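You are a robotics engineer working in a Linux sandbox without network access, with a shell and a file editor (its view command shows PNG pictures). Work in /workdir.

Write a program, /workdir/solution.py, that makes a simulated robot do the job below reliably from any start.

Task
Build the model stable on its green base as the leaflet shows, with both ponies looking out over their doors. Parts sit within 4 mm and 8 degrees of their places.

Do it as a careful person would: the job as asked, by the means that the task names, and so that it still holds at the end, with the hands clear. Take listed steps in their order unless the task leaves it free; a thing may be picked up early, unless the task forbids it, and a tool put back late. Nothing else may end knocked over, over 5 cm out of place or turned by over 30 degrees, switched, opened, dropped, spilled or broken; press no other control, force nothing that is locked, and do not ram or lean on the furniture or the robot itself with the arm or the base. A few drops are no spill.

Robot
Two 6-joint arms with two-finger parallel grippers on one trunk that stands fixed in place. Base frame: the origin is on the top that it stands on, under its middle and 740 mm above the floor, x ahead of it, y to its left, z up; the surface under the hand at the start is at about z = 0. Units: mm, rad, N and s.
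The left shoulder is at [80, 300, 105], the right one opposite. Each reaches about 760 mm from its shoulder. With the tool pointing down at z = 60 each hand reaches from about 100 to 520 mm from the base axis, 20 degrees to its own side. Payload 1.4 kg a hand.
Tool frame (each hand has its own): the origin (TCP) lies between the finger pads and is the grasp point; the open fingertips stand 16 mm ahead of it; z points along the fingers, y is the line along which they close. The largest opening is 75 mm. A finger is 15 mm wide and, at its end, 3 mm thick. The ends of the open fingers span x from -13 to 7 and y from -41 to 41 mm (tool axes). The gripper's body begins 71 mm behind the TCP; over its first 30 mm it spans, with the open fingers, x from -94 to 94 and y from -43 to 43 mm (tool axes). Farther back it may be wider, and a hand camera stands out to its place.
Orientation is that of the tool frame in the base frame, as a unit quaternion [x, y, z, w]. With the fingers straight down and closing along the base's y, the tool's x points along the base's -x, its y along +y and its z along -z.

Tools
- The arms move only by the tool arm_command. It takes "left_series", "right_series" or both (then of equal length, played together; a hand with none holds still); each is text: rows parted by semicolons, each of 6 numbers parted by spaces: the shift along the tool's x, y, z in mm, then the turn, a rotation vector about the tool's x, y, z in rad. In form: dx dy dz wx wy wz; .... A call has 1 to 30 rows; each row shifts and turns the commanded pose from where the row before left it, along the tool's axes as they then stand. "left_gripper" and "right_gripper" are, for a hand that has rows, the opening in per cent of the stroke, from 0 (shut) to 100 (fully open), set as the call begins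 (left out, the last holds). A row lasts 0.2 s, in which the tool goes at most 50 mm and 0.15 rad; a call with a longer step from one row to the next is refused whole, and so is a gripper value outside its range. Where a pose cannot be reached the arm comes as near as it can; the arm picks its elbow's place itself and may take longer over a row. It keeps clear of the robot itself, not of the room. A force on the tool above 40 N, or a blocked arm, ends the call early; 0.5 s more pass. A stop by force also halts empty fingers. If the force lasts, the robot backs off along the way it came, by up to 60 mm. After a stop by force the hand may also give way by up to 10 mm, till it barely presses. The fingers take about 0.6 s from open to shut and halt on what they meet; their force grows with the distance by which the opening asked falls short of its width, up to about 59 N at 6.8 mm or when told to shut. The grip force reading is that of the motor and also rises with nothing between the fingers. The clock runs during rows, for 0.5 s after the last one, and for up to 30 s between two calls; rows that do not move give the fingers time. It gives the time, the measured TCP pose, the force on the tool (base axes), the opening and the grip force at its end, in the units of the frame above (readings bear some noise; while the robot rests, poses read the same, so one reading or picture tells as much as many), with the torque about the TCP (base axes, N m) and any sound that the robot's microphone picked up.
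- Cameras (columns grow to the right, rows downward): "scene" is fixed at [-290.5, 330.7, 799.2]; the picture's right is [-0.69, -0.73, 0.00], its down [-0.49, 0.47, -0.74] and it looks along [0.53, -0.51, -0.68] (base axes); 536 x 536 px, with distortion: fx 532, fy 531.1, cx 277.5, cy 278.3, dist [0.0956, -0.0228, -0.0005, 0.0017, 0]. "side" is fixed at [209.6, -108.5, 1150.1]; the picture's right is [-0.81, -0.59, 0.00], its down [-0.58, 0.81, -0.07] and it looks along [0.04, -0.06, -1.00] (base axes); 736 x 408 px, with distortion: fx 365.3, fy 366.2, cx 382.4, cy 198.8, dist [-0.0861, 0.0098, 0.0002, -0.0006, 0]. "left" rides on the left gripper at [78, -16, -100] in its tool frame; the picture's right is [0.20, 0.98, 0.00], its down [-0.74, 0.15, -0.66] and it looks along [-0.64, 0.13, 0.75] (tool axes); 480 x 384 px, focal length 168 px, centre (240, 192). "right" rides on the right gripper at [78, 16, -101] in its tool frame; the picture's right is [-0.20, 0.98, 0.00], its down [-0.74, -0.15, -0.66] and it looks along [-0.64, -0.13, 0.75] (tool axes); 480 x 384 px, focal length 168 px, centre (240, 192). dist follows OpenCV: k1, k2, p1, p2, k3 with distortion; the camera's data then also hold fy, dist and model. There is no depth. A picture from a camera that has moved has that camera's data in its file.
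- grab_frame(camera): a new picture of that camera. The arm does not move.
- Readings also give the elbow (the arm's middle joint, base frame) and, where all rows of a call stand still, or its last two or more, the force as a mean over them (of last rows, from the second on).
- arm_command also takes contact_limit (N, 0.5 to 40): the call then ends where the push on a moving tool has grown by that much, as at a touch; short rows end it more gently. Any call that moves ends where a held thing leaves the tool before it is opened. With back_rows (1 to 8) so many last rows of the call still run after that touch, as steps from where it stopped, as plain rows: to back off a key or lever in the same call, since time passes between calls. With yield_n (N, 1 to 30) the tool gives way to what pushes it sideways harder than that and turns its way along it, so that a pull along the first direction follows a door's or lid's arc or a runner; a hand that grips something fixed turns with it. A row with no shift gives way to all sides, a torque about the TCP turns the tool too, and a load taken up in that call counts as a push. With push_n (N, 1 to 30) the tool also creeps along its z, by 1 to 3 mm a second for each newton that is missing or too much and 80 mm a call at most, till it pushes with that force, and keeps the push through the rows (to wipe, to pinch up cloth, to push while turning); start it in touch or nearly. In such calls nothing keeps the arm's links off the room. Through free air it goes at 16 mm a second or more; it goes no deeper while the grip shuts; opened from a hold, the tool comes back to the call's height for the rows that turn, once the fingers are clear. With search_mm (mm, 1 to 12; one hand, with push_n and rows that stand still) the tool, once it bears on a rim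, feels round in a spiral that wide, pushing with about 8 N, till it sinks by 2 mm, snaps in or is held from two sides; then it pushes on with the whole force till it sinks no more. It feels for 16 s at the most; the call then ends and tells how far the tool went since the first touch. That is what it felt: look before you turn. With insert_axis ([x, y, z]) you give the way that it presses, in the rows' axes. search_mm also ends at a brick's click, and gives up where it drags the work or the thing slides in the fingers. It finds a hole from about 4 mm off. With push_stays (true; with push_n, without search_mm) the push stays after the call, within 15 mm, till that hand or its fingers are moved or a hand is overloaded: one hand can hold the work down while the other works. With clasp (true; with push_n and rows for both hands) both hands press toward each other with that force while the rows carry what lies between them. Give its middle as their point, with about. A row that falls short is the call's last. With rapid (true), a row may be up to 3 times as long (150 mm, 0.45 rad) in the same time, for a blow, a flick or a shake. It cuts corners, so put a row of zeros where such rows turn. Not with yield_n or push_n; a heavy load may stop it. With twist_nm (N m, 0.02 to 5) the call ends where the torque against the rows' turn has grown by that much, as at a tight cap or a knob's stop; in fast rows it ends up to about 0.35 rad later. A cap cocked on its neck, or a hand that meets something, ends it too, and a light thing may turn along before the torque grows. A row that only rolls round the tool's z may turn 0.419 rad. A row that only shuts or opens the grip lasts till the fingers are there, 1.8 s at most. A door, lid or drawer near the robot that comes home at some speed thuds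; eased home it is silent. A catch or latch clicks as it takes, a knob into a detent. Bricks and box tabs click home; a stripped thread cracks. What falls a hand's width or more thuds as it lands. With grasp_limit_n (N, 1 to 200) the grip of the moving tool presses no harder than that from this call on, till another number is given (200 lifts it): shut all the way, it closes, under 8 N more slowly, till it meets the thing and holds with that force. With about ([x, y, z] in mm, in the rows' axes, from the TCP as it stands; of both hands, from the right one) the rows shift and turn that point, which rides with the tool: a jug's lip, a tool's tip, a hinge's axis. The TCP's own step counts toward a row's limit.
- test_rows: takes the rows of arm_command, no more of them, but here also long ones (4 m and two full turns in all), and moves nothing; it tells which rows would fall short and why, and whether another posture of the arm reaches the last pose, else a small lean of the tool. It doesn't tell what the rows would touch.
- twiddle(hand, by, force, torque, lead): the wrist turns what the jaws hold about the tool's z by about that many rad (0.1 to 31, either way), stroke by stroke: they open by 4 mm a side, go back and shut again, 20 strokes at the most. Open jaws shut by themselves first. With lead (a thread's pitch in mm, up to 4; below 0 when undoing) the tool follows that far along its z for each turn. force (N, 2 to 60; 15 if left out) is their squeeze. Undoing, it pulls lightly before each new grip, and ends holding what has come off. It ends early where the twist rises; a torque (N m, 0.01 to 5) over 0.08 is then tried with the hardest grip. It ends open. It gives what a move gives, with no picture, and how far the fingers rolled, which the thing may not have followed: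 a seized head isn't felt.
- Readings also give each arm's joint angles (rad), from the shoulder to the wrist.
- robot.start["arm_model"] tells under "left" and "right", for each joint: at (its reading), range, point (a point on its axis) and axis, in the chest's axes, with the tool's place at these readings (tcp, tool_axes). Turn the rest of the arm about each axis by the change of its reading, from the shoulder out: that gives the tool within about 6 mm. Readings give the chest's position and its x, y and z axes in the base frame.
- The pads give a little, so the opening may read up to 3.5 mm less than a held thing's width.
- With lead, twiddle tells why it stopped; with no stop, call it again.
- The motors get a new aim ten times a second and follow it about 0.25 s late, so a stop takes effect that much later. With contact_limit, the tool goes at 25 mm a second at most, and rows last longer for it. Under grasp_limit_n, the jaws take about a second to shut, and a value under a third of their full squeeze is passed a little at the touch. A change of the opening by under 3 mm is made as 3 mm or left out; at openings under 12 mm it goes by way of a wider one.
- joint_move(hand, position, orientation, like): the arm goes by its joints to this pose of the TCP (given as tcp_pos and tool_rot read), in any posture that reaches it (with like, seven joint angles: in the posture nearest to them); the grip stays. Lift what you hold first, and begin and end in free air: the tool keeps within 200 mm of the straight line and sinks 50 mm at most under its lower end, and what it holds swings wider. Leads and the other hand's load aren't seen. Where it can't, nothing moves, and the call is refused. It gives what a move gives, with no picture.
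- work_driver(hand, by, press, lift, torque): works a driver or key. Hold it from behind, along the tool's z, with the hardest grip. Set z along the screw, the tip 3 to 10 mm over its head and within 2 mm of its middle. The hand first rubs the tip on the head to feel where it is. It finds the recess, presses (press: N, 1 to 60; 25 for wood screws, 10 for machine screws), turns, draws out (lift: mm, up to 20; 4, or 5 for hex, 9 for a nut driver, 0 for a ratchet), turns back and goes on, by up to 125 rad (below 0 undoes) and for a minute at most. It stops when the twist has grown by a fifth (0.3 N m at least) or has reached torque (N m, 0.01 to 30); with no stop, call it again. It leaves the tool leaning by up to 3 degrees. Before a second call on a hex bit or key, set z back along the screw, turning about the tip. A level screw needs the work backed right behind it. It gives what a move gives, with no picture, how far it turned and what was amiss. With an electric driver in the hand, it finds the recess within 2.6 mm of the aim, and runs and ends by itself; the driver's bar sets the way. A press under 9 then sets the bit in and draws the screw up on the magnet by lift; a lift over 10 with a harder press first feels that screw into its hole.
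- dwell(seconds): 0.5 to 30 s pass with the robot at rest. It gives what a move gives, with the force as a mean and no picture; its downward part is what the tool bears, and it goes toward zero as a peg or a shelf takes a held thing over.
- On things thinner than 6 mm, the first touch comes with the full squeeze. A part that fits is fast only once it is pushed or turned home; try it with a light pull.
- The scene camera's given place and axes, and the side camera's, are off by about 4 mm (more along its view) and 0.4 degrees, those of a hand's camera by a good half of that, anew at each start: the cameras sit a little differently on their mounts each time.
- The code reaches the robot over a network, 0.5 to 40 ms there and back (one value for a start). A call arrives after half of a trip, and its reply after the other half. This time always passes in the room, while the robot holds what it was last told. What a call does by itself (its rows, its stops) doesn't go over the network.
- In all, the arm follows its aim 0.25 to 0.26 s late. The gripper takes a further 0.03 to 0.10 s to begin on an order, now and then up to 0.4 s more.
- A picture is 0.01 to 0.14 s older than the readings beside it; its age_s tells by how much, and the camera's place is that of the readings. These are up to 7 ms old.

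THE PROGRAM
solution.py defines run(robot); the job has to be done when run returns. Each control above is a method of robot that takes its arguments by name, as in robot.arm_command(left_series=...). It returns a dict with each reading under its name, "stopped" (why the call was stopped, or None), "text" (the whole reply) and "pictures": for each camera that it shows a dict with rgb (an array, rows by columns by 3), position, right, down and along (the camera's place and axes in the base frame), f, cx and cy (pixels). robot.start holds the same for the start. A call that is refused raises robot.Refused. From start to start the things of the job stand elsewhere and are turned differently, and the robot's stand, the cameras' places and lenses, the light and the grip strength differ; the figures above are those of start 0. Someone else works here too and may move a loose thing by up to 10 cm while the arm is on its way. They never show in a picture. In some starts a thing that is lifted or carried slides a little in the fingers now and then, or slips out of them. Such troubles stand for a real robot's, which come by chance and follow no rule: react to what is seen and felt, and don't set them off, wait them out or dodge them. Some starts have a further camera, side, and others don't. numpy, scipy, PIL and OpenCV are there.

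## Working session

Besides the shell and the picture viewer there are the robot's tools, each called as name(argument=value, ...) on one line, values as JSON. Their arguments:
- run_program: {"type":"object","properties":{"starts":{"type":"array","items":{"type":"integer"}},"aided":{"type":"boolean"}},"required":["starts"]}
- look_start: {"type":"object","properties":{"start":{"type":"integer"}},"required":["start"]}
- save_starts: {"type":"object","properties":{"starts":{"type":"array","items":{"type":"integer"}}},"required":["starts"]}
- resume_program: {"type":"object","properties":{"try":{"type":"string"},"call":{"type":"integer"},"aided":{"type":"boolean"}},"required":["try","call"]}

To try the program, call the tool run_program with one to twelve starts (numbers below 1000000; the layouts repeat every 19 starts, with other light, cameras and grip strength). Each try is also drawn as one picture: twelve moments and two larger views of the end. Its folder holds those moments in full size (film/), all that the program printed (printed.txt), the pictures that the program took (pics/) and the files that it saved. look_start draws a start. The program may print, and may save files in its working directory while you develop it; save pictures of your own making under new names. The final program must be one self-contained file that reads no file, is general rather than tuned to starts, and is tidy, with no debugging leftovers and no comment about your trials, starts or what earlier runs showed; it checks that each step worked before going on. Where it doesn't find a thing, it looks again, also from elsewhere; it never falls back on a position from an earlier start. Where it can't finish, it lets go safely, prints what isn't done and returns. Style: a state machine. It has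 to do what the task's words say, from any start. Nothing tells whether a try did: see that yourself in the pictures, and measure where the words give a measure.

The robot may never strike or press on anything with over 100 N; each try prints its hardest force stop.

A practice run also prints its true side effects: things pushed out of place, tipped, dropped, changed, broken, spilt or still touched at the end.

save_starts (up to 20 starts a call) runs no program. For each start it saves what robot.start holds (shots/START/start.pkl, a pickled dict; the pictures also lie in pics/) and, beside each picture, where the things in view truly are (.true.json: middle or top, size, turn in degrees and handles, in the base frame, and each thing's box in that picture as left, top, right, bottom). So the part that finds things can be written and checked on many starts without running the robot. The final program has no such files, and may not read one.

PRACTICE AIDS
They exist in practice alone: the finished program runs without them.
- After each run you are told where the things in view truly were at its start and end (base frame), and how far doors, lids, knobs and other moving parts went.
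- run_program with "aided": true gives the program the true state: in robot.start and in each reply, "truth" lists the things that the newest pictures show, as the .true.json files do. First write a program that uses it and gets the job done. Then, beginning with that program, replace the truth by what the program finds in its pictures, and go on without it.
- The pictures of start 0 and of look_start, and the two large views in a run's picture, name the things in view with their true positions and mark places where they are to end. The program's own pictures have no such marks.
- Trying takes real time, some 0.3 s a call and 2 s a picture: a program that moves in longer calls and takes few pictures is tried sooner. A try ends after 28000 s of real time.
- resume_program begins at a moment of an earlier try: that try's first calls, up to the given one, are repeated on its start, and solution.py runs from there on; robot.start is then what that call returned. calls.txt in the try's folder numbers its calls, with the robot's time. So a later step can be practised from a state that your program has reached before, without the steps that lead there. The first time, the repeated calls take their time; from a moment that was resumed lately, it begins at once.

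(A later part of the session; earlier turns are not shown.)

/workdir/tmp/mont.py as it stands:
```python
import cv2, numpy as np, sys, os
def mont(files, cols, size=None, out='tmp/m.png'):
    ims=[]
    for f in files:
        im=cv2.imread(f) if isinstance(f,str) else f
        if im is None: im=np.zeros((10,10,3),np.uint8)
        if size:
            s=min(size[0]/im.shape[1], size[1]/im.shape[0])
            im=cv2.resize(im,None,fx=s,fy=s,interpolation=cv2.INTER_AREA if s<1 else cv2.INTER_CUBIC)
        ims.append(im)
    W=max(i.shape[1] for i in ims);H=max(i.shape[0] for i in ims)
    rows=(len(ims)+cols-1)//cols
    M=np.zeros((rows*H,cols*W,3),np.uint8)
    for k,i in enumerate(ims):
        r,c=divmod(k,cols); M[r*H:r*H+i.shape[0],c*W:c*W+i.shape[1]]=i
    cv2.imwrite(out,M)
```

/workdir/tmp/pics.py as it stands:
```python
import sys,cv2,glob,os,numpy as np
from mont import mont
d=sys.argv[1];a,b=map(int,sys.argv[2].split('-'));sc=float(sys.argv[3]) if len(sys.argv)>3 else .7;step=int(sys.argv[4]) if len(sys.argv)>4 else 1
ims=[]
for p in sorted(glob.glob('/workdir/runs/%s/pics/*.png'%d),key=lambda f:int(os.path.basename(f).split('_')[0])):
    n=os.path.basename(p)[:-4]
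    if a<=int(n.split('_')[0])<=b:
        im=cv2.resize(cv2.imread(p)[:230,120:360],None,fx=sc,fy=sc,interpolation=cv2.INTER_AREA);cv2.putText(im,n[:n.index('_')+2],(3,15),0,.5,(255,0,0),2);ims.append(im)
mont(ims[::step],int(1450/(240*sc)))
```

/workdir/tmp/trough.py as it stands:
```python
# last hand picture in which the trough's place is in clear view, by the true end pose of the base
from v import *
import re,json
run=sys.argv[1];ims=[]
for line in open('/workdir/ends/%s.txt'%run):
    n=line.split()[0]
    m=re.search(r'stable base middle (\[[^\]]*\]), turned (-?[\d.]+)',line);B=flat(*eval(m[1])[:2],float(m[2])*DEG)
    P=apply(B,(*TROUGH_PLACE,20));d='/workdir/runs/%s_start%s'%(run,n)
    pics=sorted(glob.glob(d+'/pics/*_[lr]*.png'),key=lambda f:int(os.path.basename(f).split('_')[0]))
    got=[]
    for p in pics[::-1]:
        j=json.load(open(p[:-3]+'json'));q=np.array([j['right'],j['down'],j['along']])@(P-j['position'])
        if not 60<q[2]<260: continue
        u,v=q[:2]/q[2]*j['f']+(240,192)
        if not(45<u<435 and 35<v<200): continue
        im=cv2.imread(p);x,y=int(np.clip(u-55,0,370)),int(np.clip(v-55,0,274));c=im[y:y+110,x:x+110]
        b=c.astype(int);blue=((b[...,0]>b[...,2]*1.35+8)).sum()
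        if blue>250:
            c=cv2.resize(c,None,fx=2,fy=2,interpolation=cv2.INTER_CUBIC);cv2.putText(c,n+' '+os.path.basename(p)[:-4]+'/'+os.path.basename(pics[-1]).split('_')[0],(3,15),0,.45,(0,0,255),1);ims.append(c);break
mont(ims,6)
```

View /workdir/tmp/f043_0.png

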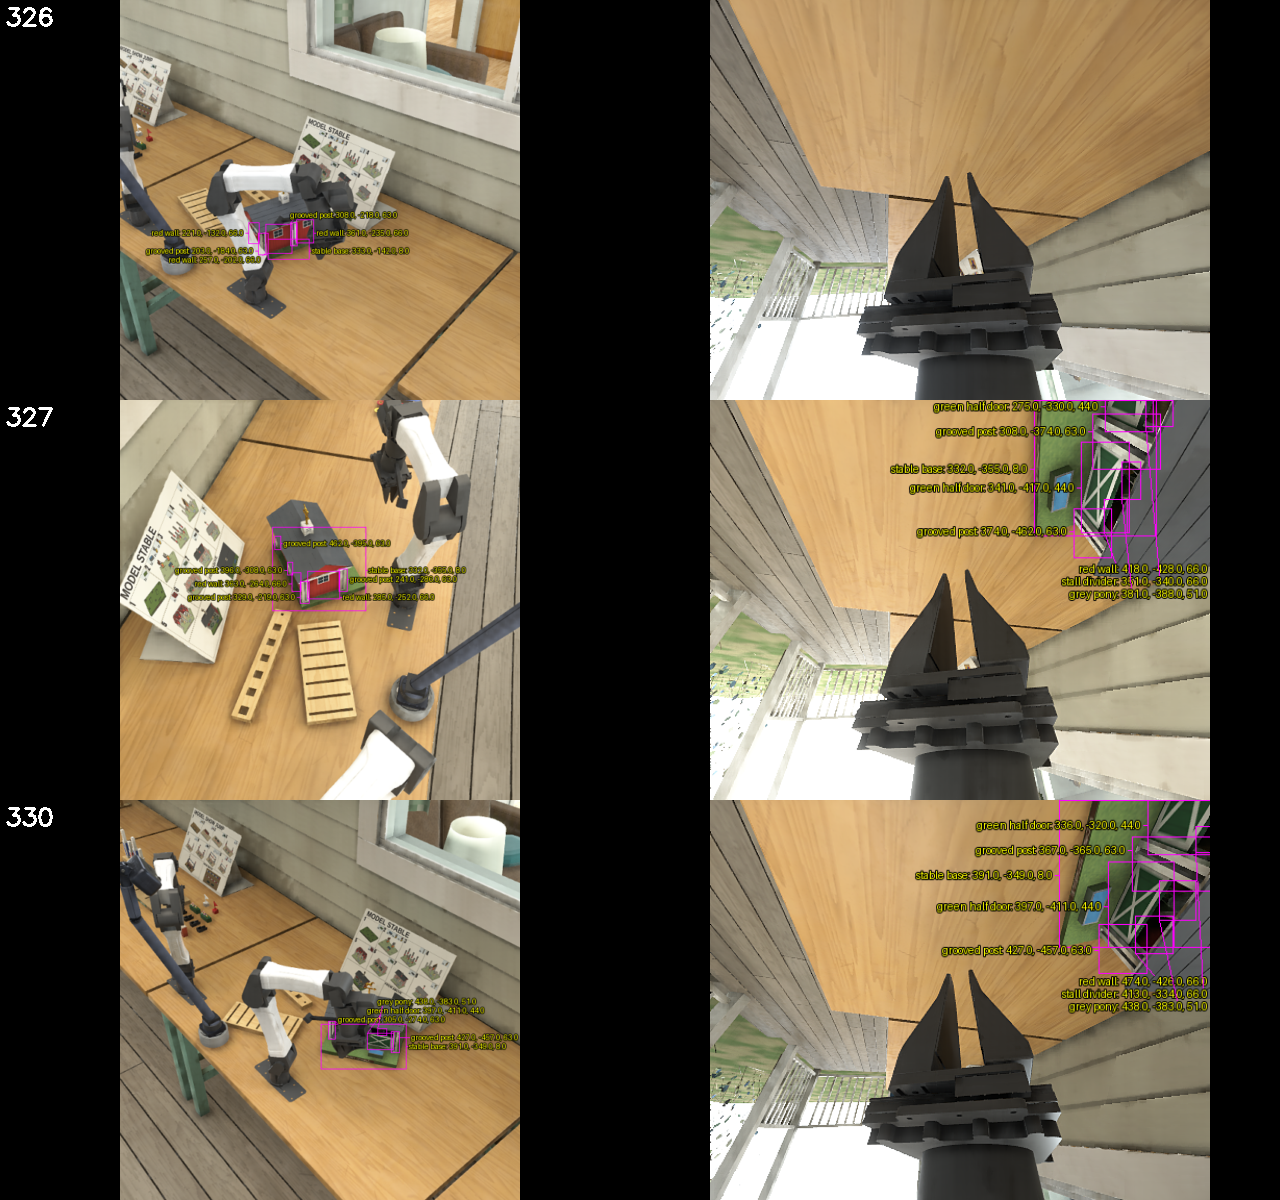

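View /workdir/tmp/f043_1.png

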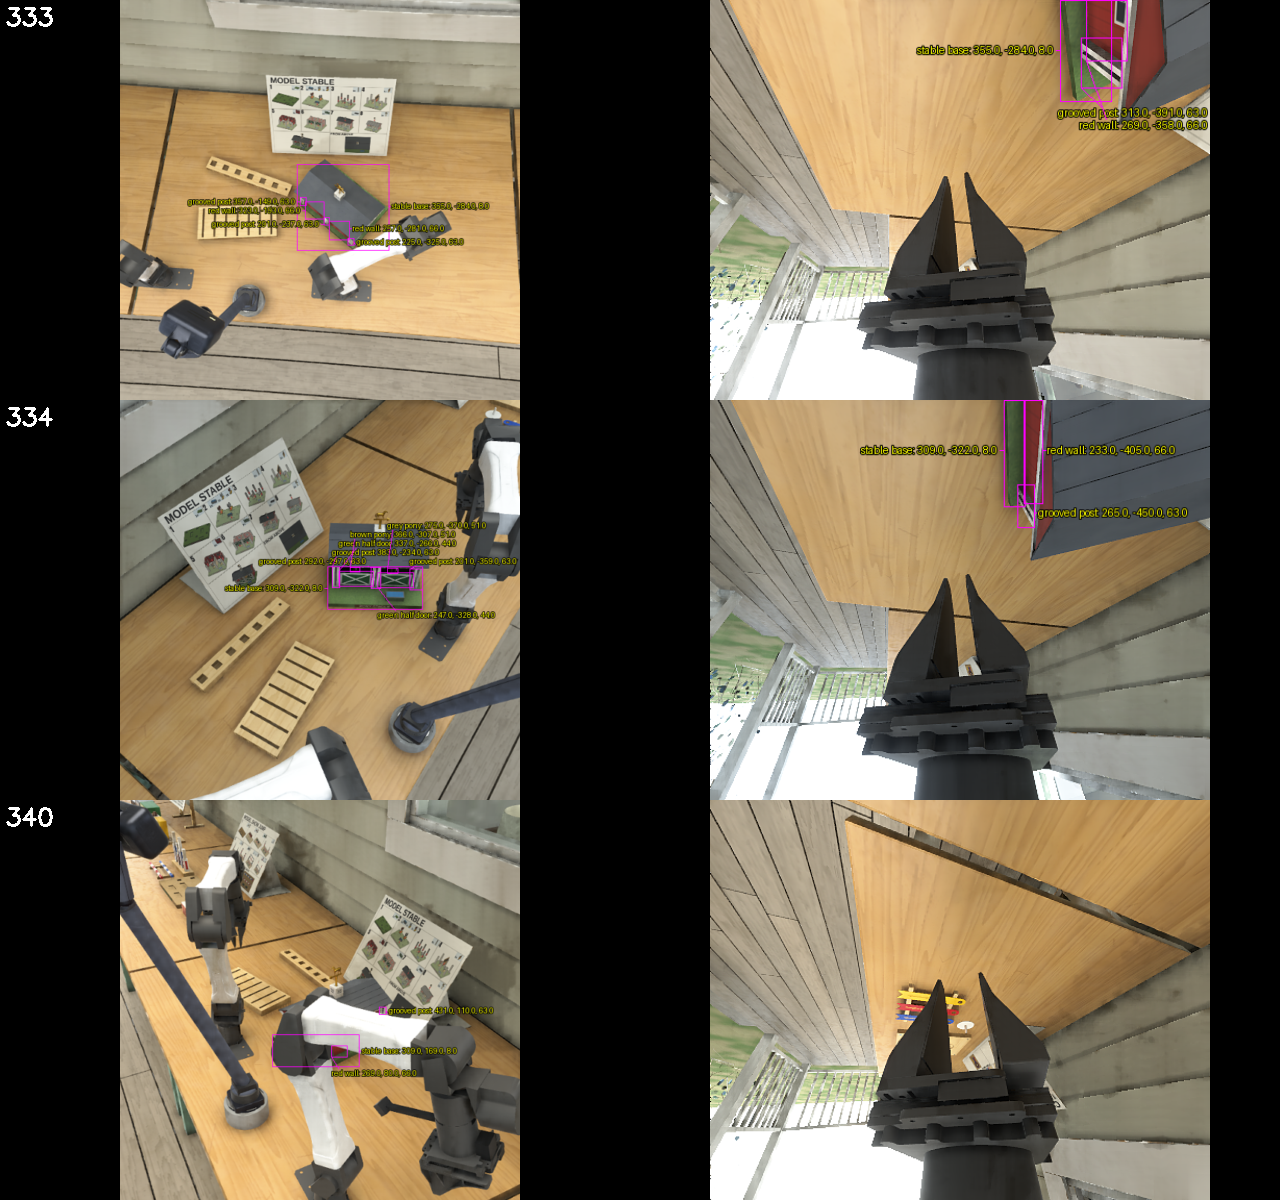

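View /workdir/tmp/f044_0.png

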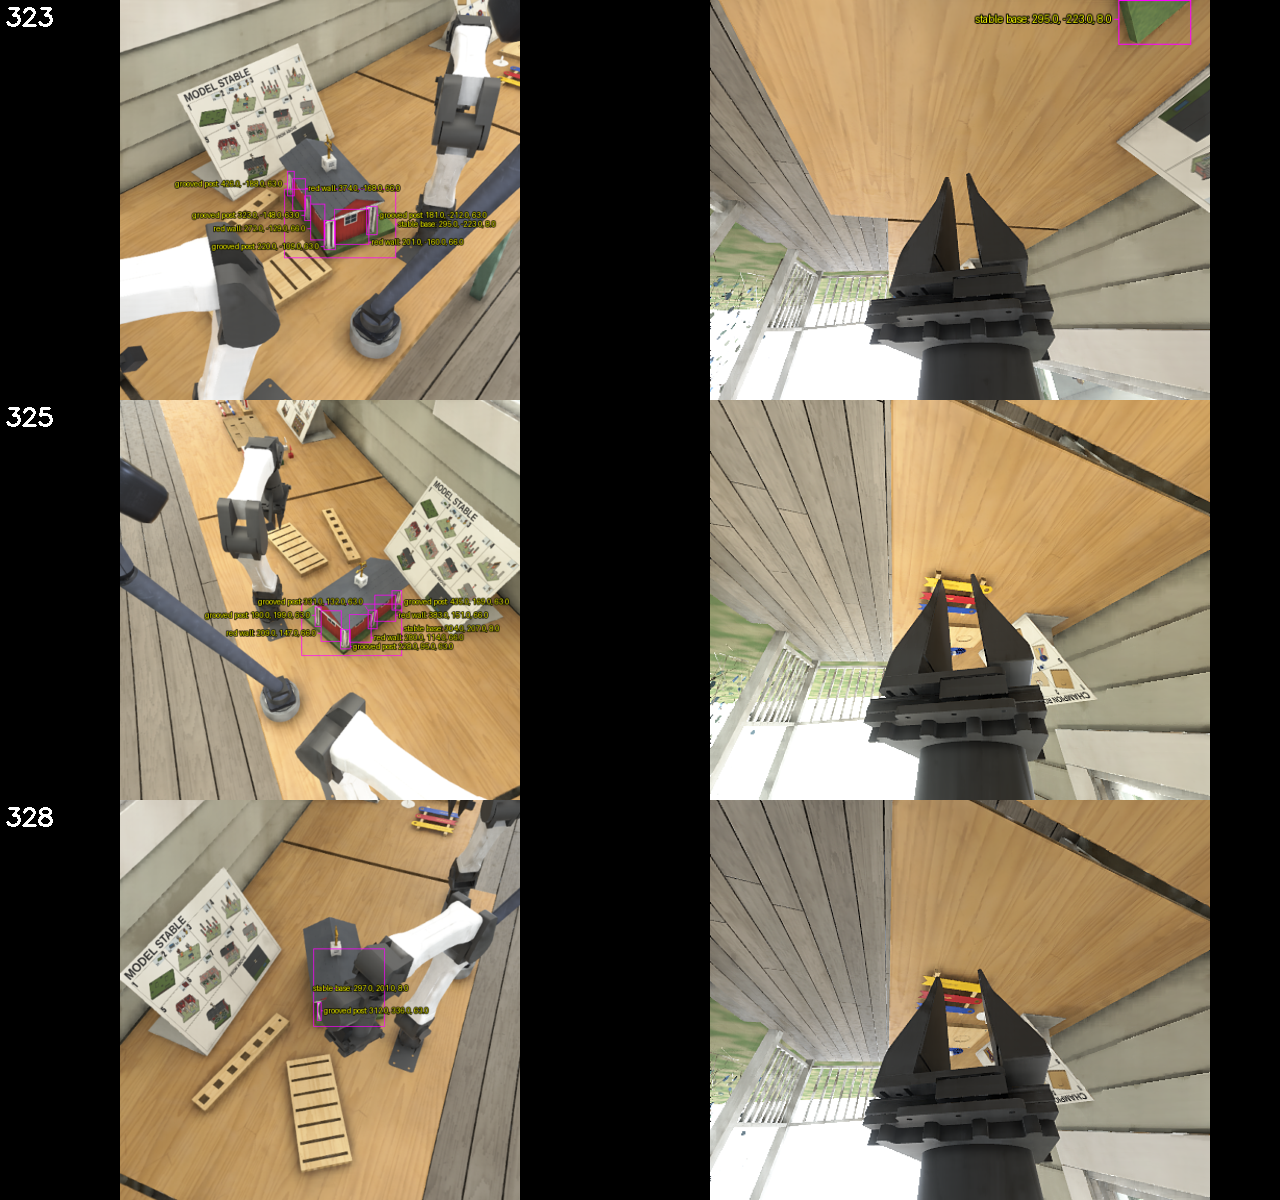

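View /workdir/tmp/f044_1.png

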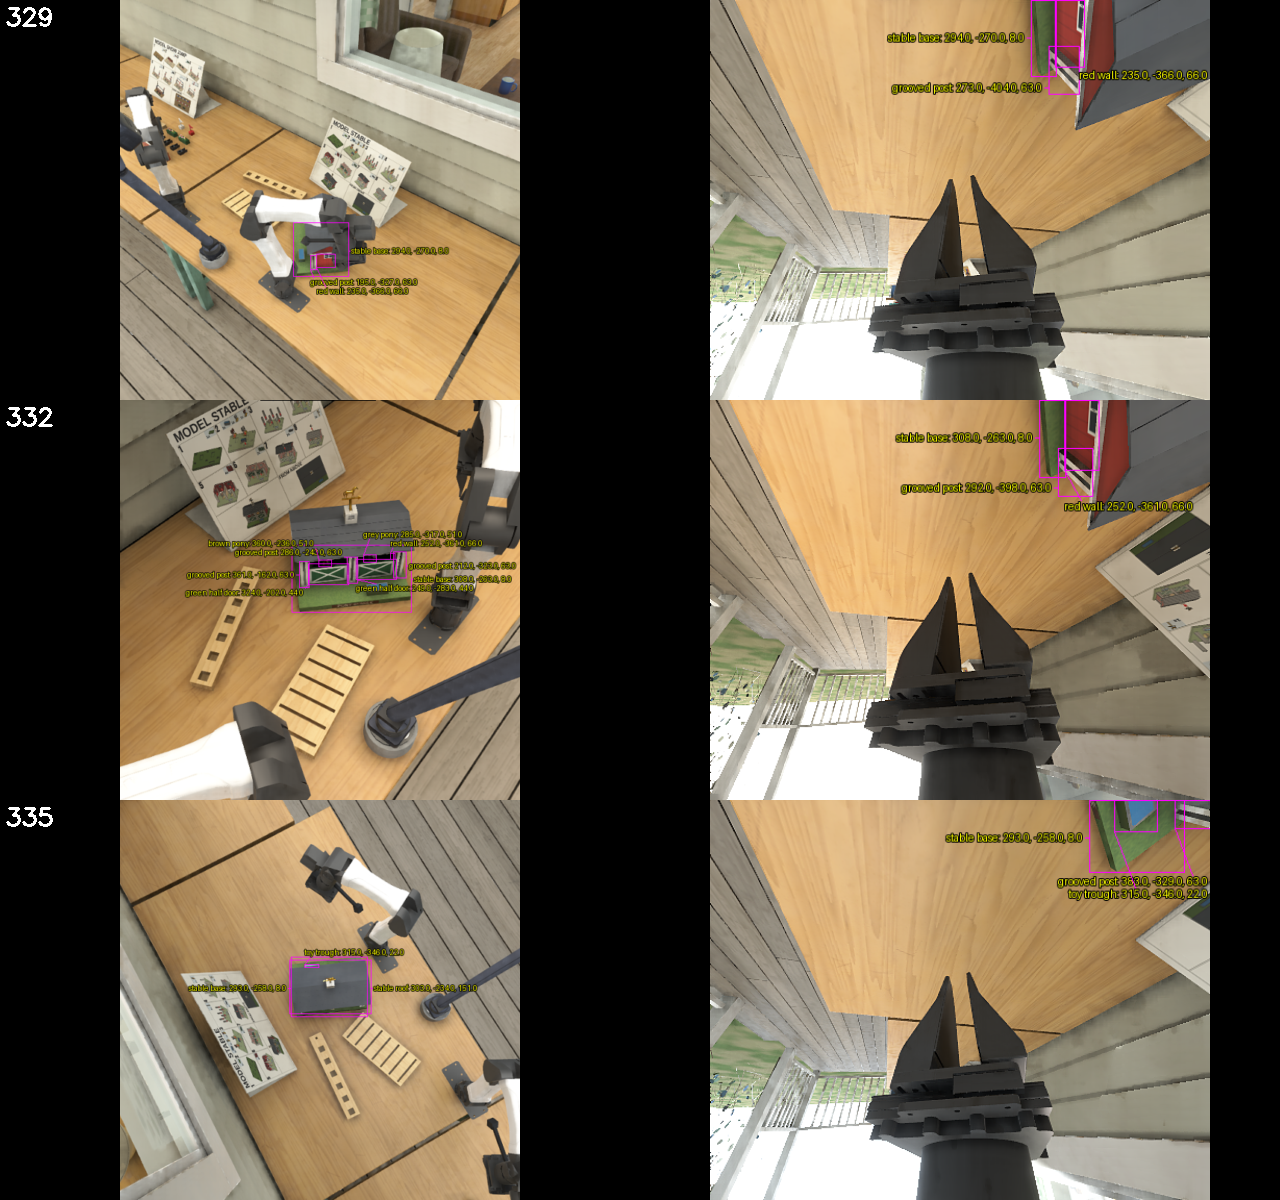

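```bash
cd /workdir; ./r tmp/pics.py 044_start335 820-900 1.0 2; ls -la tmp/m.png
```

```text
-rw-r--r-- 1 agent agent 2068374 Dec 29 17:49 tmp/m.png
```

View /workdir/tmp/m.png

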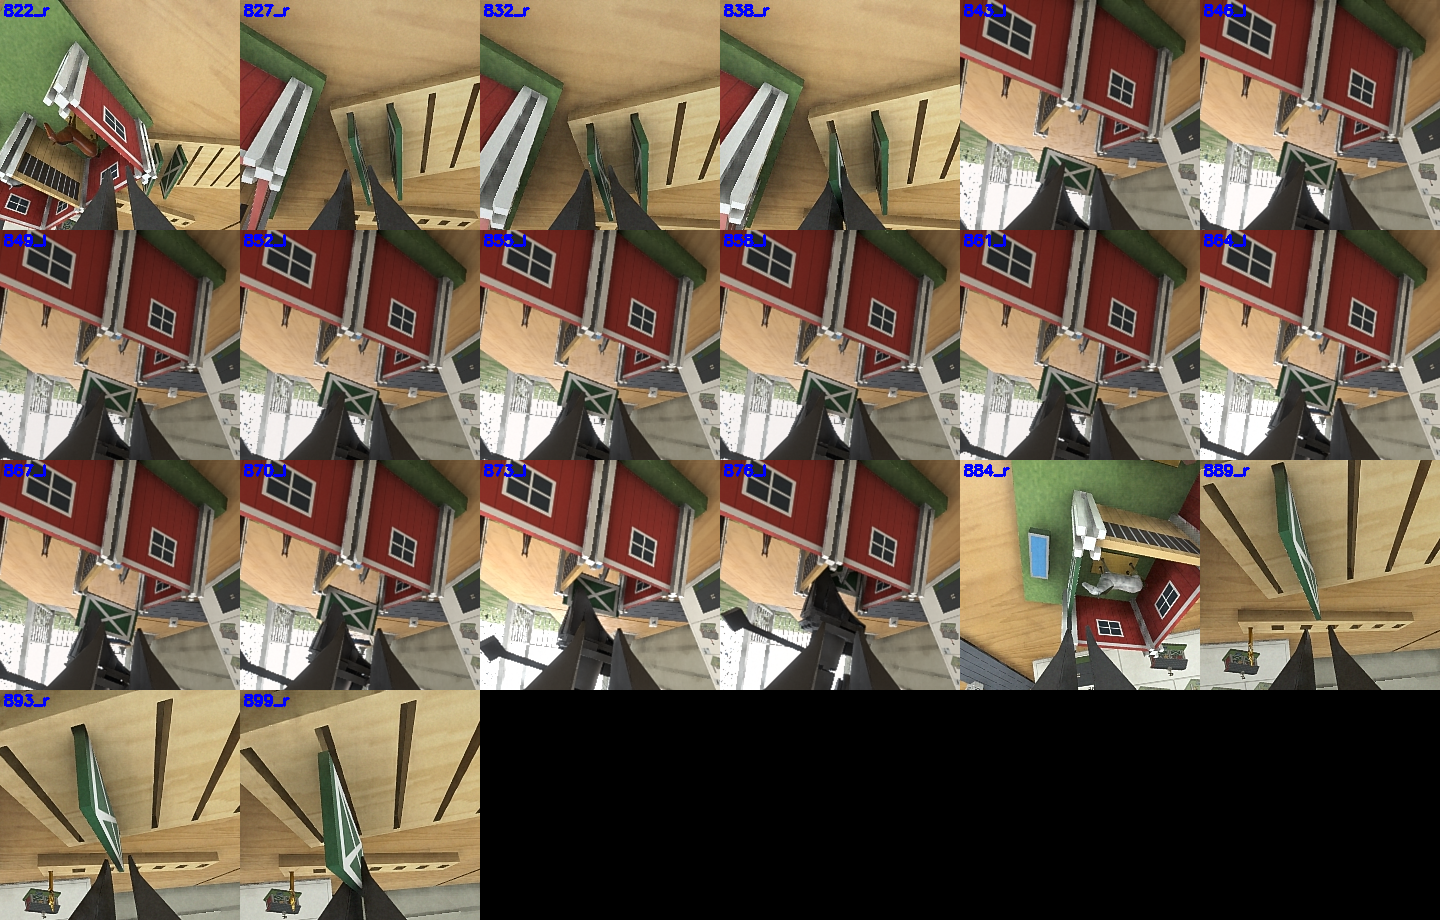

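```bash
cd /workdir; python - <<E
import cv2,numpy as np
a=cv2.imread('runs/044_start335/film/10_1323s.png');b=cv2.imread('runs/044_start335/film/08_963s.png')
print(a.shape)
h,w=a.shape[:2]
cs=[cv2.resize(i[int(.33*h):int(.62*h),int(.38*w):int(.67*w)],(600,600),interpolation=cv2.INTER_CUBIC) for i in (b,a)]
cv2.imwrite('tmp/g.png',np.hstack(cs))
E
```

```text
(400, 640, 3)
```

```bash
cd /workdir; df -h . | tail -1; md5sum solution.py
```

```text
/dev/vda        252G   21G   61G  26% /
718fa2d970b65a885aa191ab883ce57f  solution.py
```

run_program(starts=[324,331,336,337,339,341])

```text
start 324: the program ran to its end; ended at 1853 s after 1124 calls; force stops 0; side effects: none; picture: runs/045_start324/film.png
truly, at the start (base frame, mm): stable base middle [279.0, -263.0, 8.0], turned -160.0 degrees; grooved post middle [427.0, 248.0, 64.0], turned -97.0 degrees; grooved post middle [420.0, 201.0, 64.0], turned -97.0 degrees; grooved post middle [414.0, 153.0, 64.0], turned -97.0 degrees; grooved post middle [408.0, 106.0, 64.0], turned -97.0 degrees; grooved post middle [402.0, 58.0, 64.0], turned -97.0 degrees; grooved post middle [396.0, 10.0, 64.0], turned -97.0 degrees; red wall middle [287.0, 186.0, 55.0], turned -9.0 degrees; red wall middle [281.0, 147.0, 55.0], turned -9.0 degrees; red wall middle [275.0, 109.0, 55.0], turned -9.0 degrees; red wall middle [270.0, 70.0, 55.0], turned -9.0 degrees; stall divider middle [264.0, 31.0, 55.0], turned -9.0 degrees; green half door middle [258.0, -7.0, 33.0], turned -9.0 degrees; green half door middle [252.0, -46.0, 33.0], turned -9.0 degrees; brown pony middle [240.0, -471.0, 39.0], turned 30.0 degrees; grey pony middle [290.0, -578.0, 39.0], turned 31.0 degrees
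truly, at the end (base frame, mm): stable base middle [317.0, -267.0, 8.0], turned -133.0 degrees; grooved post middle [220.0, -327.0, 63.0], turned 137.0 degrees; grooved post middle [295.0, -246.0, 63.0], turned 137.0 degrees; grooved post middle [301.0, -403.0, 63.0], turned -133.0 degrees; grooved post middle [375.0, -322.0, 63.0], turned -133.0 degrees; grooved post middle [370.0, -166.0, 63.0], turned -133.0 degrees; grooved post middle [450.0, -241.0, 63.0], turned -132.0 degrees; red wall middle [261.0, -365.0, 66.0], turned -43.0 degrees; red wall middle [338.0, -362.0, 66.0], turned 47.0 degrees; red wall middle [413.0, -282.0, 66.0], turned 47.0 degrees; red wall middle [410.0, -204.0, 66.0], turned -43.0 degrees; stall divider middle [336.0, -284.0, 66.0], turned -43.0 degrees; green half door middle [258.0, -287.0, 44.0], turned 47.0 degrees; green half door middle [332.0, -207.0, 44.0], turned 47.0 degrees; brown pony middle [369.0, -241.0, 51.0], turned 137.0 degrees; grey pony middle [294.0, -322.0, 51.0], turned 137.0 degrees
The stable is built.

start 331: the program ran to its end; ended at 1441 s after 915 calls; force stops 0; side effects: none; picture: runs/045_start331/film.png
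truly, at the start (base frame, mm): stable base middle [279.0, 204.0, 8.0], turned -86.0 degrees; grooved post middle [328.0, 670.0, 64.0], turned -86.0 degrees; grooved post middle [331.0, 622.0, 64.0], turned -86.0 degrees; grooved post middle [334.0, 574.0, 64.0], turned -86.0 degrees; grooved post middle [337.0, 526.0, 64.0], turned -86.0 degrees; grooved post middle [340.0, 478.0, 64.0], turned -86.0 degrees; grooved post middle [343.0, 430.0, 64.0], turned -86.0 degrees; red wall middle [170.0, 623.0, 55.0], turned 13.0 degrees; red wall middle [179.0, 585.0, 55.0], turned 13.0 degrees; red wall middle [188.0, 547.0, 55.0], turned 13.0 degrees; red wall middle [196.0, 509.0, 55.0], turned 13.0 degrees; stall divider middle [205.0, 471.0, 55.0], turned 13.0 degrees; green half door middle [214.0, 433.0, 33.0], turned 13.0 degrees; green half door middle [223.0, 395.0, 33.0], turned 13.0 degrees; brown pony middle [333.0, -12.0, 39.0], turned -135.0 degrees; grey pony middle [83.0, 105.0, 39.0], turned 176.0 degrees
truly, at the end (base frame, mm): stable base middle [285.0, 183.0, 8.0], turned -68.0 degrees; grooved post middle [216.0, 273.0, 63.0], turned -158.0 degrees; grooved post middle [257.0, 171.0, 63.0], turned 113.0 degrees; grooved post middle [318.0, 315.0, 63.0], turned -158.0 degrees; grooved post middle [360.0, 213.0, 63.0], turned -158.0 degrees; grooved post middle [299.0, 69.0, 63.0], turned 112.0 degrees; grooved post middle [401.0, 111.0, 63.0], turned 112.0 degrees; red wall middle [267.0, 294.0, 66.0], turned 22.0 degrees; red wall middle [338.0, 264.0, 66.0], turned -68.0 degrees; red wall middle [380.0, 162.0, 66.0], turned -68.0 degrees; red wall middle [351.0, 90.0, 66.0], turned 22.0 degrees; stall divider middle [309.0, 193.0, 66.0],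 turned 22.0 degrees; green half door middle [236.0, 222.0, 44.0], turned -68.0 degrees; green half door middle [278.0, 120.0, 44.0], turned -68.0 degrees; brown pony middle [283.0, 241.0, 51.0], turned -158.0 degrees; grey pony middle [325.0, 139.0, 51.0], turned -158.0 degrees
The stable is built.

start 336: the program ran to its end; ended at 1553 s after 967 calls; force stops 0; side effects: none; picture: runs/045_start336/film.png
truly, at the start (base frame, mm): stable base middle [314.0, -250.0, 8.0], turned -98.0 degrees; grooved post middle [445.0, 211.0, 64.0], turned -93.0 degrees; grooved post middle [442.0, 163.0, 64.0], turned -93.0 degrees; grooved post middle [439.0, 115.0, 64.0], turned -93.0 degrees; grooved post middle [436.0, 68.0, 64.0], turned -93.0 degrees; grooved post middle [434.0, 20.0, 64.0], turned -93.0 degrees; grooved post middle [431.0, -28.0, 64.0], turned -93.0 degrees; red wall middle [290.0, 162.0, 55.0], turned 1.0 degrees; red wall middle [291.0, 123.0, 55.0], turned 1.0 degrees; red wall middle [292.0, 84.0, 55.0], turned 1.0 degrees; red wall middle [293.0, 45.0, 55.0], turned 1.0 degrees; stall divider middle [294.0, 6.0, 55.0], turned 1.0 degrees; green half door middle [294.0, -33.0, 33.0], turned 1.0 degrees; green half door middle [295.0, -72.0, 33.0], turned 1.0 degrees; brown pony middle [291.0, -513.0, 39.0], turned -81.0 degrees; grey pony middle [109.0, -469.0, 39.0], turned -79.0 degrees
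truly, at the end (base frame, mm): stable base middle [354.0, -310.0, 8.0], turned -43.0 degrees; grooved post middle [252.0, -258.0, 63.0], turned 137.0 degrees; grooved post middle [334.0, -333.0, 63.0], turned -133.0 degrees; grooved post middle [327.0, -177.0, 63.0], turned -133.0 degrees; grooved post middle [408.0, -251.0, 63.0], turned 137.0 degrees; grooved post middle [415.0, -407.0, 63.0], turned 138.0 degrees; grooved post middle [489.0, -326.0, 63.0], turned 137.0 degrees; red wall middle [290.0, -217.0, 66.0], turned 47.0 degrees; red wall middle [368.0, -214.0, 66.0], turned -43.0 degrees; red wall middle [449.0, -288.0, 66.0], turned -42.0 degrees; red wall middle [452.0, -366.0, 66.0], turned 47.0 degrees; stall divider middle [371.0, -292.0, 66.0], turned 48.0 degrees; green half door middle [292.0, -295.0, 44.0], turned -43.0 degrees; green half door middle [374.0, -370.0, 44.0], turned -42.0 degrees; brown pony middle [327.0, -259.0, 51.0], turned -133.0 degrees; grey pony middle [408.0, -333.0, 51.0], turned -133.0 degrees
The stable is built.

start 337: the program ran to its end; ended at 2013 s after 1409 calls; force stops 0; side effects: none; picture: runs/045_start337/film.png
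truly, at the start (base frame, mm): stable base middle [349.0, 221.0, 8.0], turned -170.0 degrees; grooved post middle [402.0, 660.0, 64.0], turned -88.0 degrees; grooved post middle [404.0, 612.0, 64.0], turned -88.0 degrees; grooved post middle [406.0, 564.0, 64.0], turned -88.0 degrees; grooved post middle [407.0, 516.0, 64.0], turned -88.0 degrees; grooved post middle [409.0, 468.0, 64.0], turned -88.0 degrees; grooved post middle [411.0, 420.0, 64.0], turned -88.0 degrees; red wall middle [206.0, 686.0, 55.0], turned 22.0 degrees; red wall middle [221.0, 650.0, 55.0], turned 22.0 degrees; red wall middle [235.0, 614.0, 55.0], turned 22.0 degrees; red wall middle [250.0, 578.0, 55.0], turned 22.0 degrees; stall divider middle [264.0, 541.0, 55.0], turned 22.0 degrees; green half door middle [279.0, 505.0, 33.0], turned 22.0 degrees; green half door middle [293.0, 469.0, 33.0], turned 22.0 degrees; brown pony middle [173.0, -130.0, 39.0], turned 126.0 degrees; grey pony middle [158.0, -22.0, 39.0], turned -179.0 degrees
truly, at the end (base frame, mm): stable base middle [233.0, 154.0, 8.0], turned -175.0 degrees; grooved post middle [121.0, 174.0, 63.0], turned -175.0 degrees; grooved post middle [230.0, 184.0, 63.0], turned -175.0 degrees; grooved post middle [130.0, 64.0, 63.0], turned 95.0 degrees; grooved post middle [240.0, 74.0, 63.0], turned 95.0 degrees; grooved post middle [340.0, 193.0, 63.0], turned -175.0 degrees; grooved post middle [349.0, 83.0, 63.0], turned -175.0 degrees; red wall middle [125.0, 119.0, 66.0], turned -85.0 degrees; red wall middle [185.0, 69.0, 66.0], turned 5.0 degrees; red wall middle [295.0, 79.0, 66.0], turned 5.0 degrees; stall divider middle [235.0, 129.0, 66.0], turned -85.0 degrees; green half door middle [176.0, 179.0, 44.0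], turned 5.0 degrees; green half door middle [286.0, 189.0, 44.0], turned 5.0 degrees; brown pony middle [289.0, 139.0, 51.0], turned 95.0 degrees; grey pony middle [180.0, 129.0, 51.0], turned 94.0 degrees; toy trough middle [172.0, 221.0, 22.0], turned 5.0 degrees
The stable is built.

start 339: the program ran to its end; ended at 1603 s after 949 calls; force stops 0; side effects: none; picture: runs/045_start339/film.png
truly, at the start (base frame, mm): stable base middle [353.0, -239.0, 8.0], turned -180.0 degrees; grooved post middle [397.0, 190.0, 64.0], turned -81.0 degrees; grooved post middle [404.0, 142.0, 64.0], turned -81.0 degrees; grooved post middle [412.0, 95.0, 64.0], turned -81.0 degrees; grooved post middle [420.0, 48.0, 64.0], turned -81.0 degrees; grooved post middle [428.0, 0.0, 64.0], turned -81.0 degrees; grooved post middle [436.0, -47.0, 64.0], turned -81.0 degrees; red wall middle [280.0, 156.0, 55.0], turned -9.0 degrees; red wall middle [274.0, 118.0, 55.0], turned -9.0 degrees; red wall middle [268.0, 79.0, 55.0], turned -9.0 degrees; red wall middle [262.0, 41.0, 55.0], turned -9.0 degrees; stall divider middle [256.0, 2.0, 55.0], turned -9.0 degrees; green half door middle [250.0, -37.0, 33.0], turned -9.0 degrees; green half door middle [244.0, -75.0, 33.0], turned -9.0 degrees; brown pony middle [221.0, -482.0, 39.0], turned -89.0 degrees; grey pony middle [162.0, -343.0, 39.0], turned 91.0 degrees
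truly, at the end (base frame, mm): stable base middle [360.0, -276.0, 8.0], turned 136.0 degrees; grooved post middle [225.0, -258.0, 63.0], turned 136.0 degrees; grooved post middle [305.0, -334.0, 63.0], turned -134.0 degrees; grooved post middle [302.0, -178.0, 63.0], turned -134.0 degrees; grooved post middle [381.0, -255.0, 63.0], turned -134.0 degrees; grooved post middle [384.0, -410.0, 63.0], turned 136.0 degrees; grooved post middle [461.0, -331.0, 63.0], turned 136.0 degrees; red wall middle [265.0, -296.0, 66.0], turned -44.0 degrees; red wall middle [264.0, -218.0, 66.0], turned 46.0 degrees; red wall middle [344.0, -372.0, 66.0], turned -44.0 degrees; red wall middle [422.0, -371.0, 66.0], turned 46.0 degrees; stall divider middle [343.0, -294.0, 66.0], turned 46.0 degrees; green half door middle [341.0, -216.0, 44.0], turned -44.0 degrees; green half door middle [421.0, -293.0, 44.0], turned -44.0 degrees; brown pony middle [387.0, -329.0, 51.0], turned 46.0 degrees; grey pony middle [307.0, -252.0, 51.0], turned 46.0 degrees
The stable is built.

start 341: the program ran to its end; ended at 1566 s after 954 calls; force stops 0; side effects: none; picture: runs/045_start341/film.png
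truly, at the start (base frame, mm): stable base middle [292.0, 186.0, 8.0], turned 179.0 degrees; grooved post middle [313.0, 700.0, 64.0], turned -80.0 degrees; grooved post middle [322.0, 653.0, 64.0], turned -80.0 degrees; grooved post middle [330.0, 606.0, 64.0], turned -80.0 degrees; grooved post middle [339.0, 559.0, 64.0], turned -80.0 degrees; grooved post middle [348.0, 511.0, 64.0], turned -80.0 degrees; grooved post middle [356.0, 464.0, 64.0], turned -80.0 degrees; red wall middle [97.0, 632.0, 55.0], turned 21.0 degrees; red wall middle [111.0, 596.0, 55.0], turned 21.0 degrees; red wall middle [128.0, 555.0, 55.0], turned 21.0 degrees; red wall middle [139.0, 523.0, 55.0], turned 21.0 degrees; stall divider middle [152.0, 486.0, 55.0], turned 21.0 degrees; green half door middle [166.0, 450.0, 33.0], turned 21.0 degrees; green half door middle [180.0, 413.0, 33.0], turned 21.0 degrees; brown pony middle [138.0, -6.0, 39.0], turned 146.0 degrees; grey pony middle [140.0, -212.0, 39.0], turned -120.0 degrees
truly, at the end (base frame, mm): stable base middle [276.0, 165.0, 8.0], turned -171.0 degrees; grooved post middle [162.0, 178.0, 63.0], turned -171.0 degrees; grooved post middle [272.0, 194.0, 63.0], turned -172.0 degrees; grooved post middle [179.0, 69.0, 63.0], turned 99.0 degrees; grooved post middle [288.0, 86.0, 63.0], turned 99.0 degrees; grooved post middle [380.0, 211.0, 63.0], turned -172.0 degrees; grooved post middle [397.0, 102.0, 63.0], turned -172.0 degrees; red wall middle [171.0, 123.0, 66.0], turned -81.0 degrees; red wall middle [233.0, 77.0, 66.0], turned 9.0 degrees; red wall middle [342.0, 94.0, 66.0], turned 9.0 degrees; red wall middle [389.0, 156.0, 66.0], turned -81.0 degrees; stall divider middle [280.0, 140.0, 66.0], turned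 -82.0 degrees; green half door middle [216.0, 186.0, 44.0], turned 9.0 degrees; green half door middle [326.0, 203.0, 44.0], turned 8.0 degrees; brown pony middle [333.0, 154.0, 51.0], turned 99.0 degrees; grey pony middle [224.0, 137.0, 51.0], turned 99.0 degrees
The stable is built.
```

```bash
cd /workdir; cat > ends/045.txt <<E
324 stable base middle [317.0, -267.0, 8.0], turned -133.0 degrees; grooved post middle [220.0, -327.0, 63.0], turned 137.0 degrees; grooved post middle [295.0, -246.0, 63.0], turned 137.0 degrees; grooved post middle [301.0, -403.0, 63.0], turned -133.0 degrees; grooved post middle [375.0, -322.0, 63.0], turned -133.0 degrees; grooved post middle [370.0, -166.0, 63.0], turned -133.0 degrees; grooved post middle [450.0, -241.0, 63.0], turned -132.0 degrees; red wall middle [261.0, -365.0, 66.0], turned -43.0 degrees; red wall middle [338.0, -362.0, 66.0], turned 47.0 degrees; red wall middle [413.0, -282.0, 66.0], turned 47.0 degrees; red wall middle [410.0, -204.0, 66.0], turned -43.0 degrees; stall divider middle [336.0, -284.0, 66.0], turned -43.0 degrees; green half door middle [258.0, -287.0, 44.0], turned 47.0 degrees; green half door middle [332.0, -207.0, 44.0], turned 47.0 degrees; brown pony middle [369.0, -241.0, 51.0], turned 137.0 degrees; grey pony middle [294.0, -322.0, 51.0], turned 137.0 degrees
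331 stable base middle [285.0, 183.0, 8.0], turned -68.0 degrees; grooved post middle [216.0, 273.0, 63.0], turned -158.0 degrees; grooved post middle [257.0, 171.0, 63.0], turned 113.0 degrees; grooved post middle [318.0, 315.0, 63.0], turned -158.0 degrees; grooved post middle [360.0, 213.0, 63.0], turned -158.0 degrees; grooved post middle [299.0, 69.0, 63.0], turned 112.0 degrees; grooved post middle [401.0, 111.0, 63.0], turned 112.0 degrees; red wall middle [267.0, 294.0, 66.0], turned 22.0 degrees; red wall middle [338.0, 264.0, 66.0], turned -68.0 degrees; red wall middle [380.0, 162.0, 66.0], turned -68.0 degrees; red wall middle [351.0, 90.0, 66.0], turned 22.0 degrees; stall divider middle [309.0, 193.0, 66.0], turned 22.0 degrees; green half door middle [236.0, 222.0, 44.0], turned -68.0 degrees; green half door middle [278.0, 120.0, 44.0], turned -68.0 degrees; brown pony middle [283.0, 241.0, 51.0], turned -158.0 degrees; grey pony middle [325.0, 139.0, 51.0], turned -158.0 degrees
336 stable base middle [354.0, -310.0, 8.0], turned -43.0 degrees; grooved post middle [252.0, -258.0, 63.0], turned 137.0 degrees; grooved post middle [334.0, -333.0, 63.0], turned -133.0 degrees; grooved post middle [327.0, -177.0, 63.0], turned -133.0 degrees; grooved post middle [408.0, -251.0, 63.0], turned 137.0 degrees; grooved post middle [415.0, -407.0, 63.0], turned 138.0 degrees; grooved post middle [489.0, -326.0, 63.0], turned 137.0 degrees; red wall middle [290.0, -217.0, 66.0], turned 47.0 degrees; red wall middle [368.0, -214.0, 66.0], turned -43.0 degrees; red wall middle [449.0, -288.0, 66.0], turned -42.0 degrees; red wall middle [452.0, -366.0, 66.0], turned 47.0 degrees; stall divider middle [371.0, -292.0, 66.0], turned 48.0 degrees; green half door middle [292.0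, -295.0, 44.0], turned -43.0 degrees; green half door middle [374.0, -370.0, 44.0], turned -42.0 degrees; brown pony middle [327.0, -259.0, 51.0], turned -133.0 degrees; grey pony middle [408.0, -333.0, 51.0], turned -133.0 degrees
337 stable base middle [233.0, 154.0, 8.0], turned -175.0 degrees; grooved post middle [121.0, 174.0, 63.0], turned -175.0 degrees; grooved post middle [230.0, 184.0, 63.0], turned -175.0 degrees; grooved post middle [130.0, 64.0, 63.0], turned 95.0 degrees; grooved post middle [240.0, 74.0, 63.0], turned 95.0 degrees; grooved post middle [340.0, 193.0, 63.0], turned -175.0 degrees; grooved post middle [349.0, 83.0, 63.0], turned -175.0 degrees; red wall middle [125.0, 119.0, 66.0], turned -85.0 degrees; red wall middle [185.0, 69.0, 66.0], turned 5.0 degrees; red wall middle [295.0, 79.0, 66.0], turned 5.0 degrees; stall divider middle [235.0, 129.0, 66.0], turned -85.0 degrees; green half door middle [176.0, 179.0, 44.0], turned 5.0 degrees; green half door middle [286.0, 189.0, 44.0], turned 5.0 degrees; brown pony middle [289.0, 139.0, 51.0], turned 95.0 degrees; grey pony middle [180.0, 129.0, 51.0], turned 94.0 degrees; toy trough middle [172.0, 221.0, 22.0], turned 5.0 degrees
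339 stable base middle [360.0, -276.0, 8.0], turned 136.0 degrees; grooved post middle [225.0, -258.0, 63.0], turned 136.0 degrees; grooved post middle [305.0, -334.0, 63.0], turned -134.0 degrees; grooved post middle [302.0, -178.0, 63.0], turned -134.0 degrees; grooved post middle [381.0, -255.0, 63.0], turned -134.0 degrees; grooved post middle [384.0, -410.0, 63.0], turned 136.0 degrees; grooved post middle [461.0, -331.0, 63.0], turned 136.0 degrees; red wall middle [265.0, -296.0, 66.0], turned -44.0 degrees; red wall middle [264.0, -218.0, 66.0], turned 46.0 degrees; red wall middle [344.0, -372.0, 66.0], turned -44.0 degrees; red wall middle [422.0, -371.0, 66.0], turned 46.0 degrees; stall divider middle [343.0, -294.0, 66.0], turned 46.0 degrees; green half door middle [341.0, -216.0, 44.0], turned -44.0 degrees; green half door middle [421.0, -293.0, 44.0], turned -44.0 degrees; brown pony middle [387.0, -329.0, 51.0], turned 46.0 degrees; grey pony middle [307.0, -252.0, 51.0], turned 46.0 degrees
341 stable base middle [276.0, 165.0, 8.0], turned -171.0 degrees; grooved post middle [162.0, 178.0, 63.0], turned -171.0 degrees; grooved post middle [272.0, 194.0, 63.0], turned -172.0 degrees; grooved post middle [179.0, 69.0, 63.0], turned 99.0 degrees; grooved post middle [288.0, 86.0, 63.0], turned 99.0 degrees; grooved post middle [380.0, 211.0, 63.0], turned -172.0 degrees; grooved post middle [397.0, 102.0, 63.0], turned -172.0 degrees; red wall middle [171.0, 123.0, 66.0], turned -81.0 degrees; red wall middle [233.0, 77.0, 66.0], turned 9.0 degrees; red wall middle [342.0, 94.0, 66.0], turned 9.0 degrees; red wall middle [389.0, 156.0, 66.0], turned -81.0 degrees; stall divider middle [280.0, 140.0, 66.0], turned -82.0 degrees; green half door middle [216.0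, 186.0, 44.0], turned 9.0 degrees; green half door middle [326.0, 203.0, 44.0], turned 8.0 degrees; brown pony middle [333.0, 154.0, 51.0], turned 99.0 degrees; grey pony middle [224.0, 137.0, 51.0], turned 99.0 degrees
E
./r tmp/ends.py 045; ./r tmp/trough.py 045
```

```text
324 15 seats; worst 1.5 mm 1.0 deg
331 15 seats; worst 1.7 mm 1.0 deg
336 15 seats; worst 1.5 mm 1.0 deg
    toy trough [ 54.9 -72.1  22. ] 180.0
337 14 seats; worst 1.0 mm 1.0 deg
339 15 seats; worst 1.2 mm 0.0 deg
341 15 seats; worst 1.6 mm 1.0 deg
```

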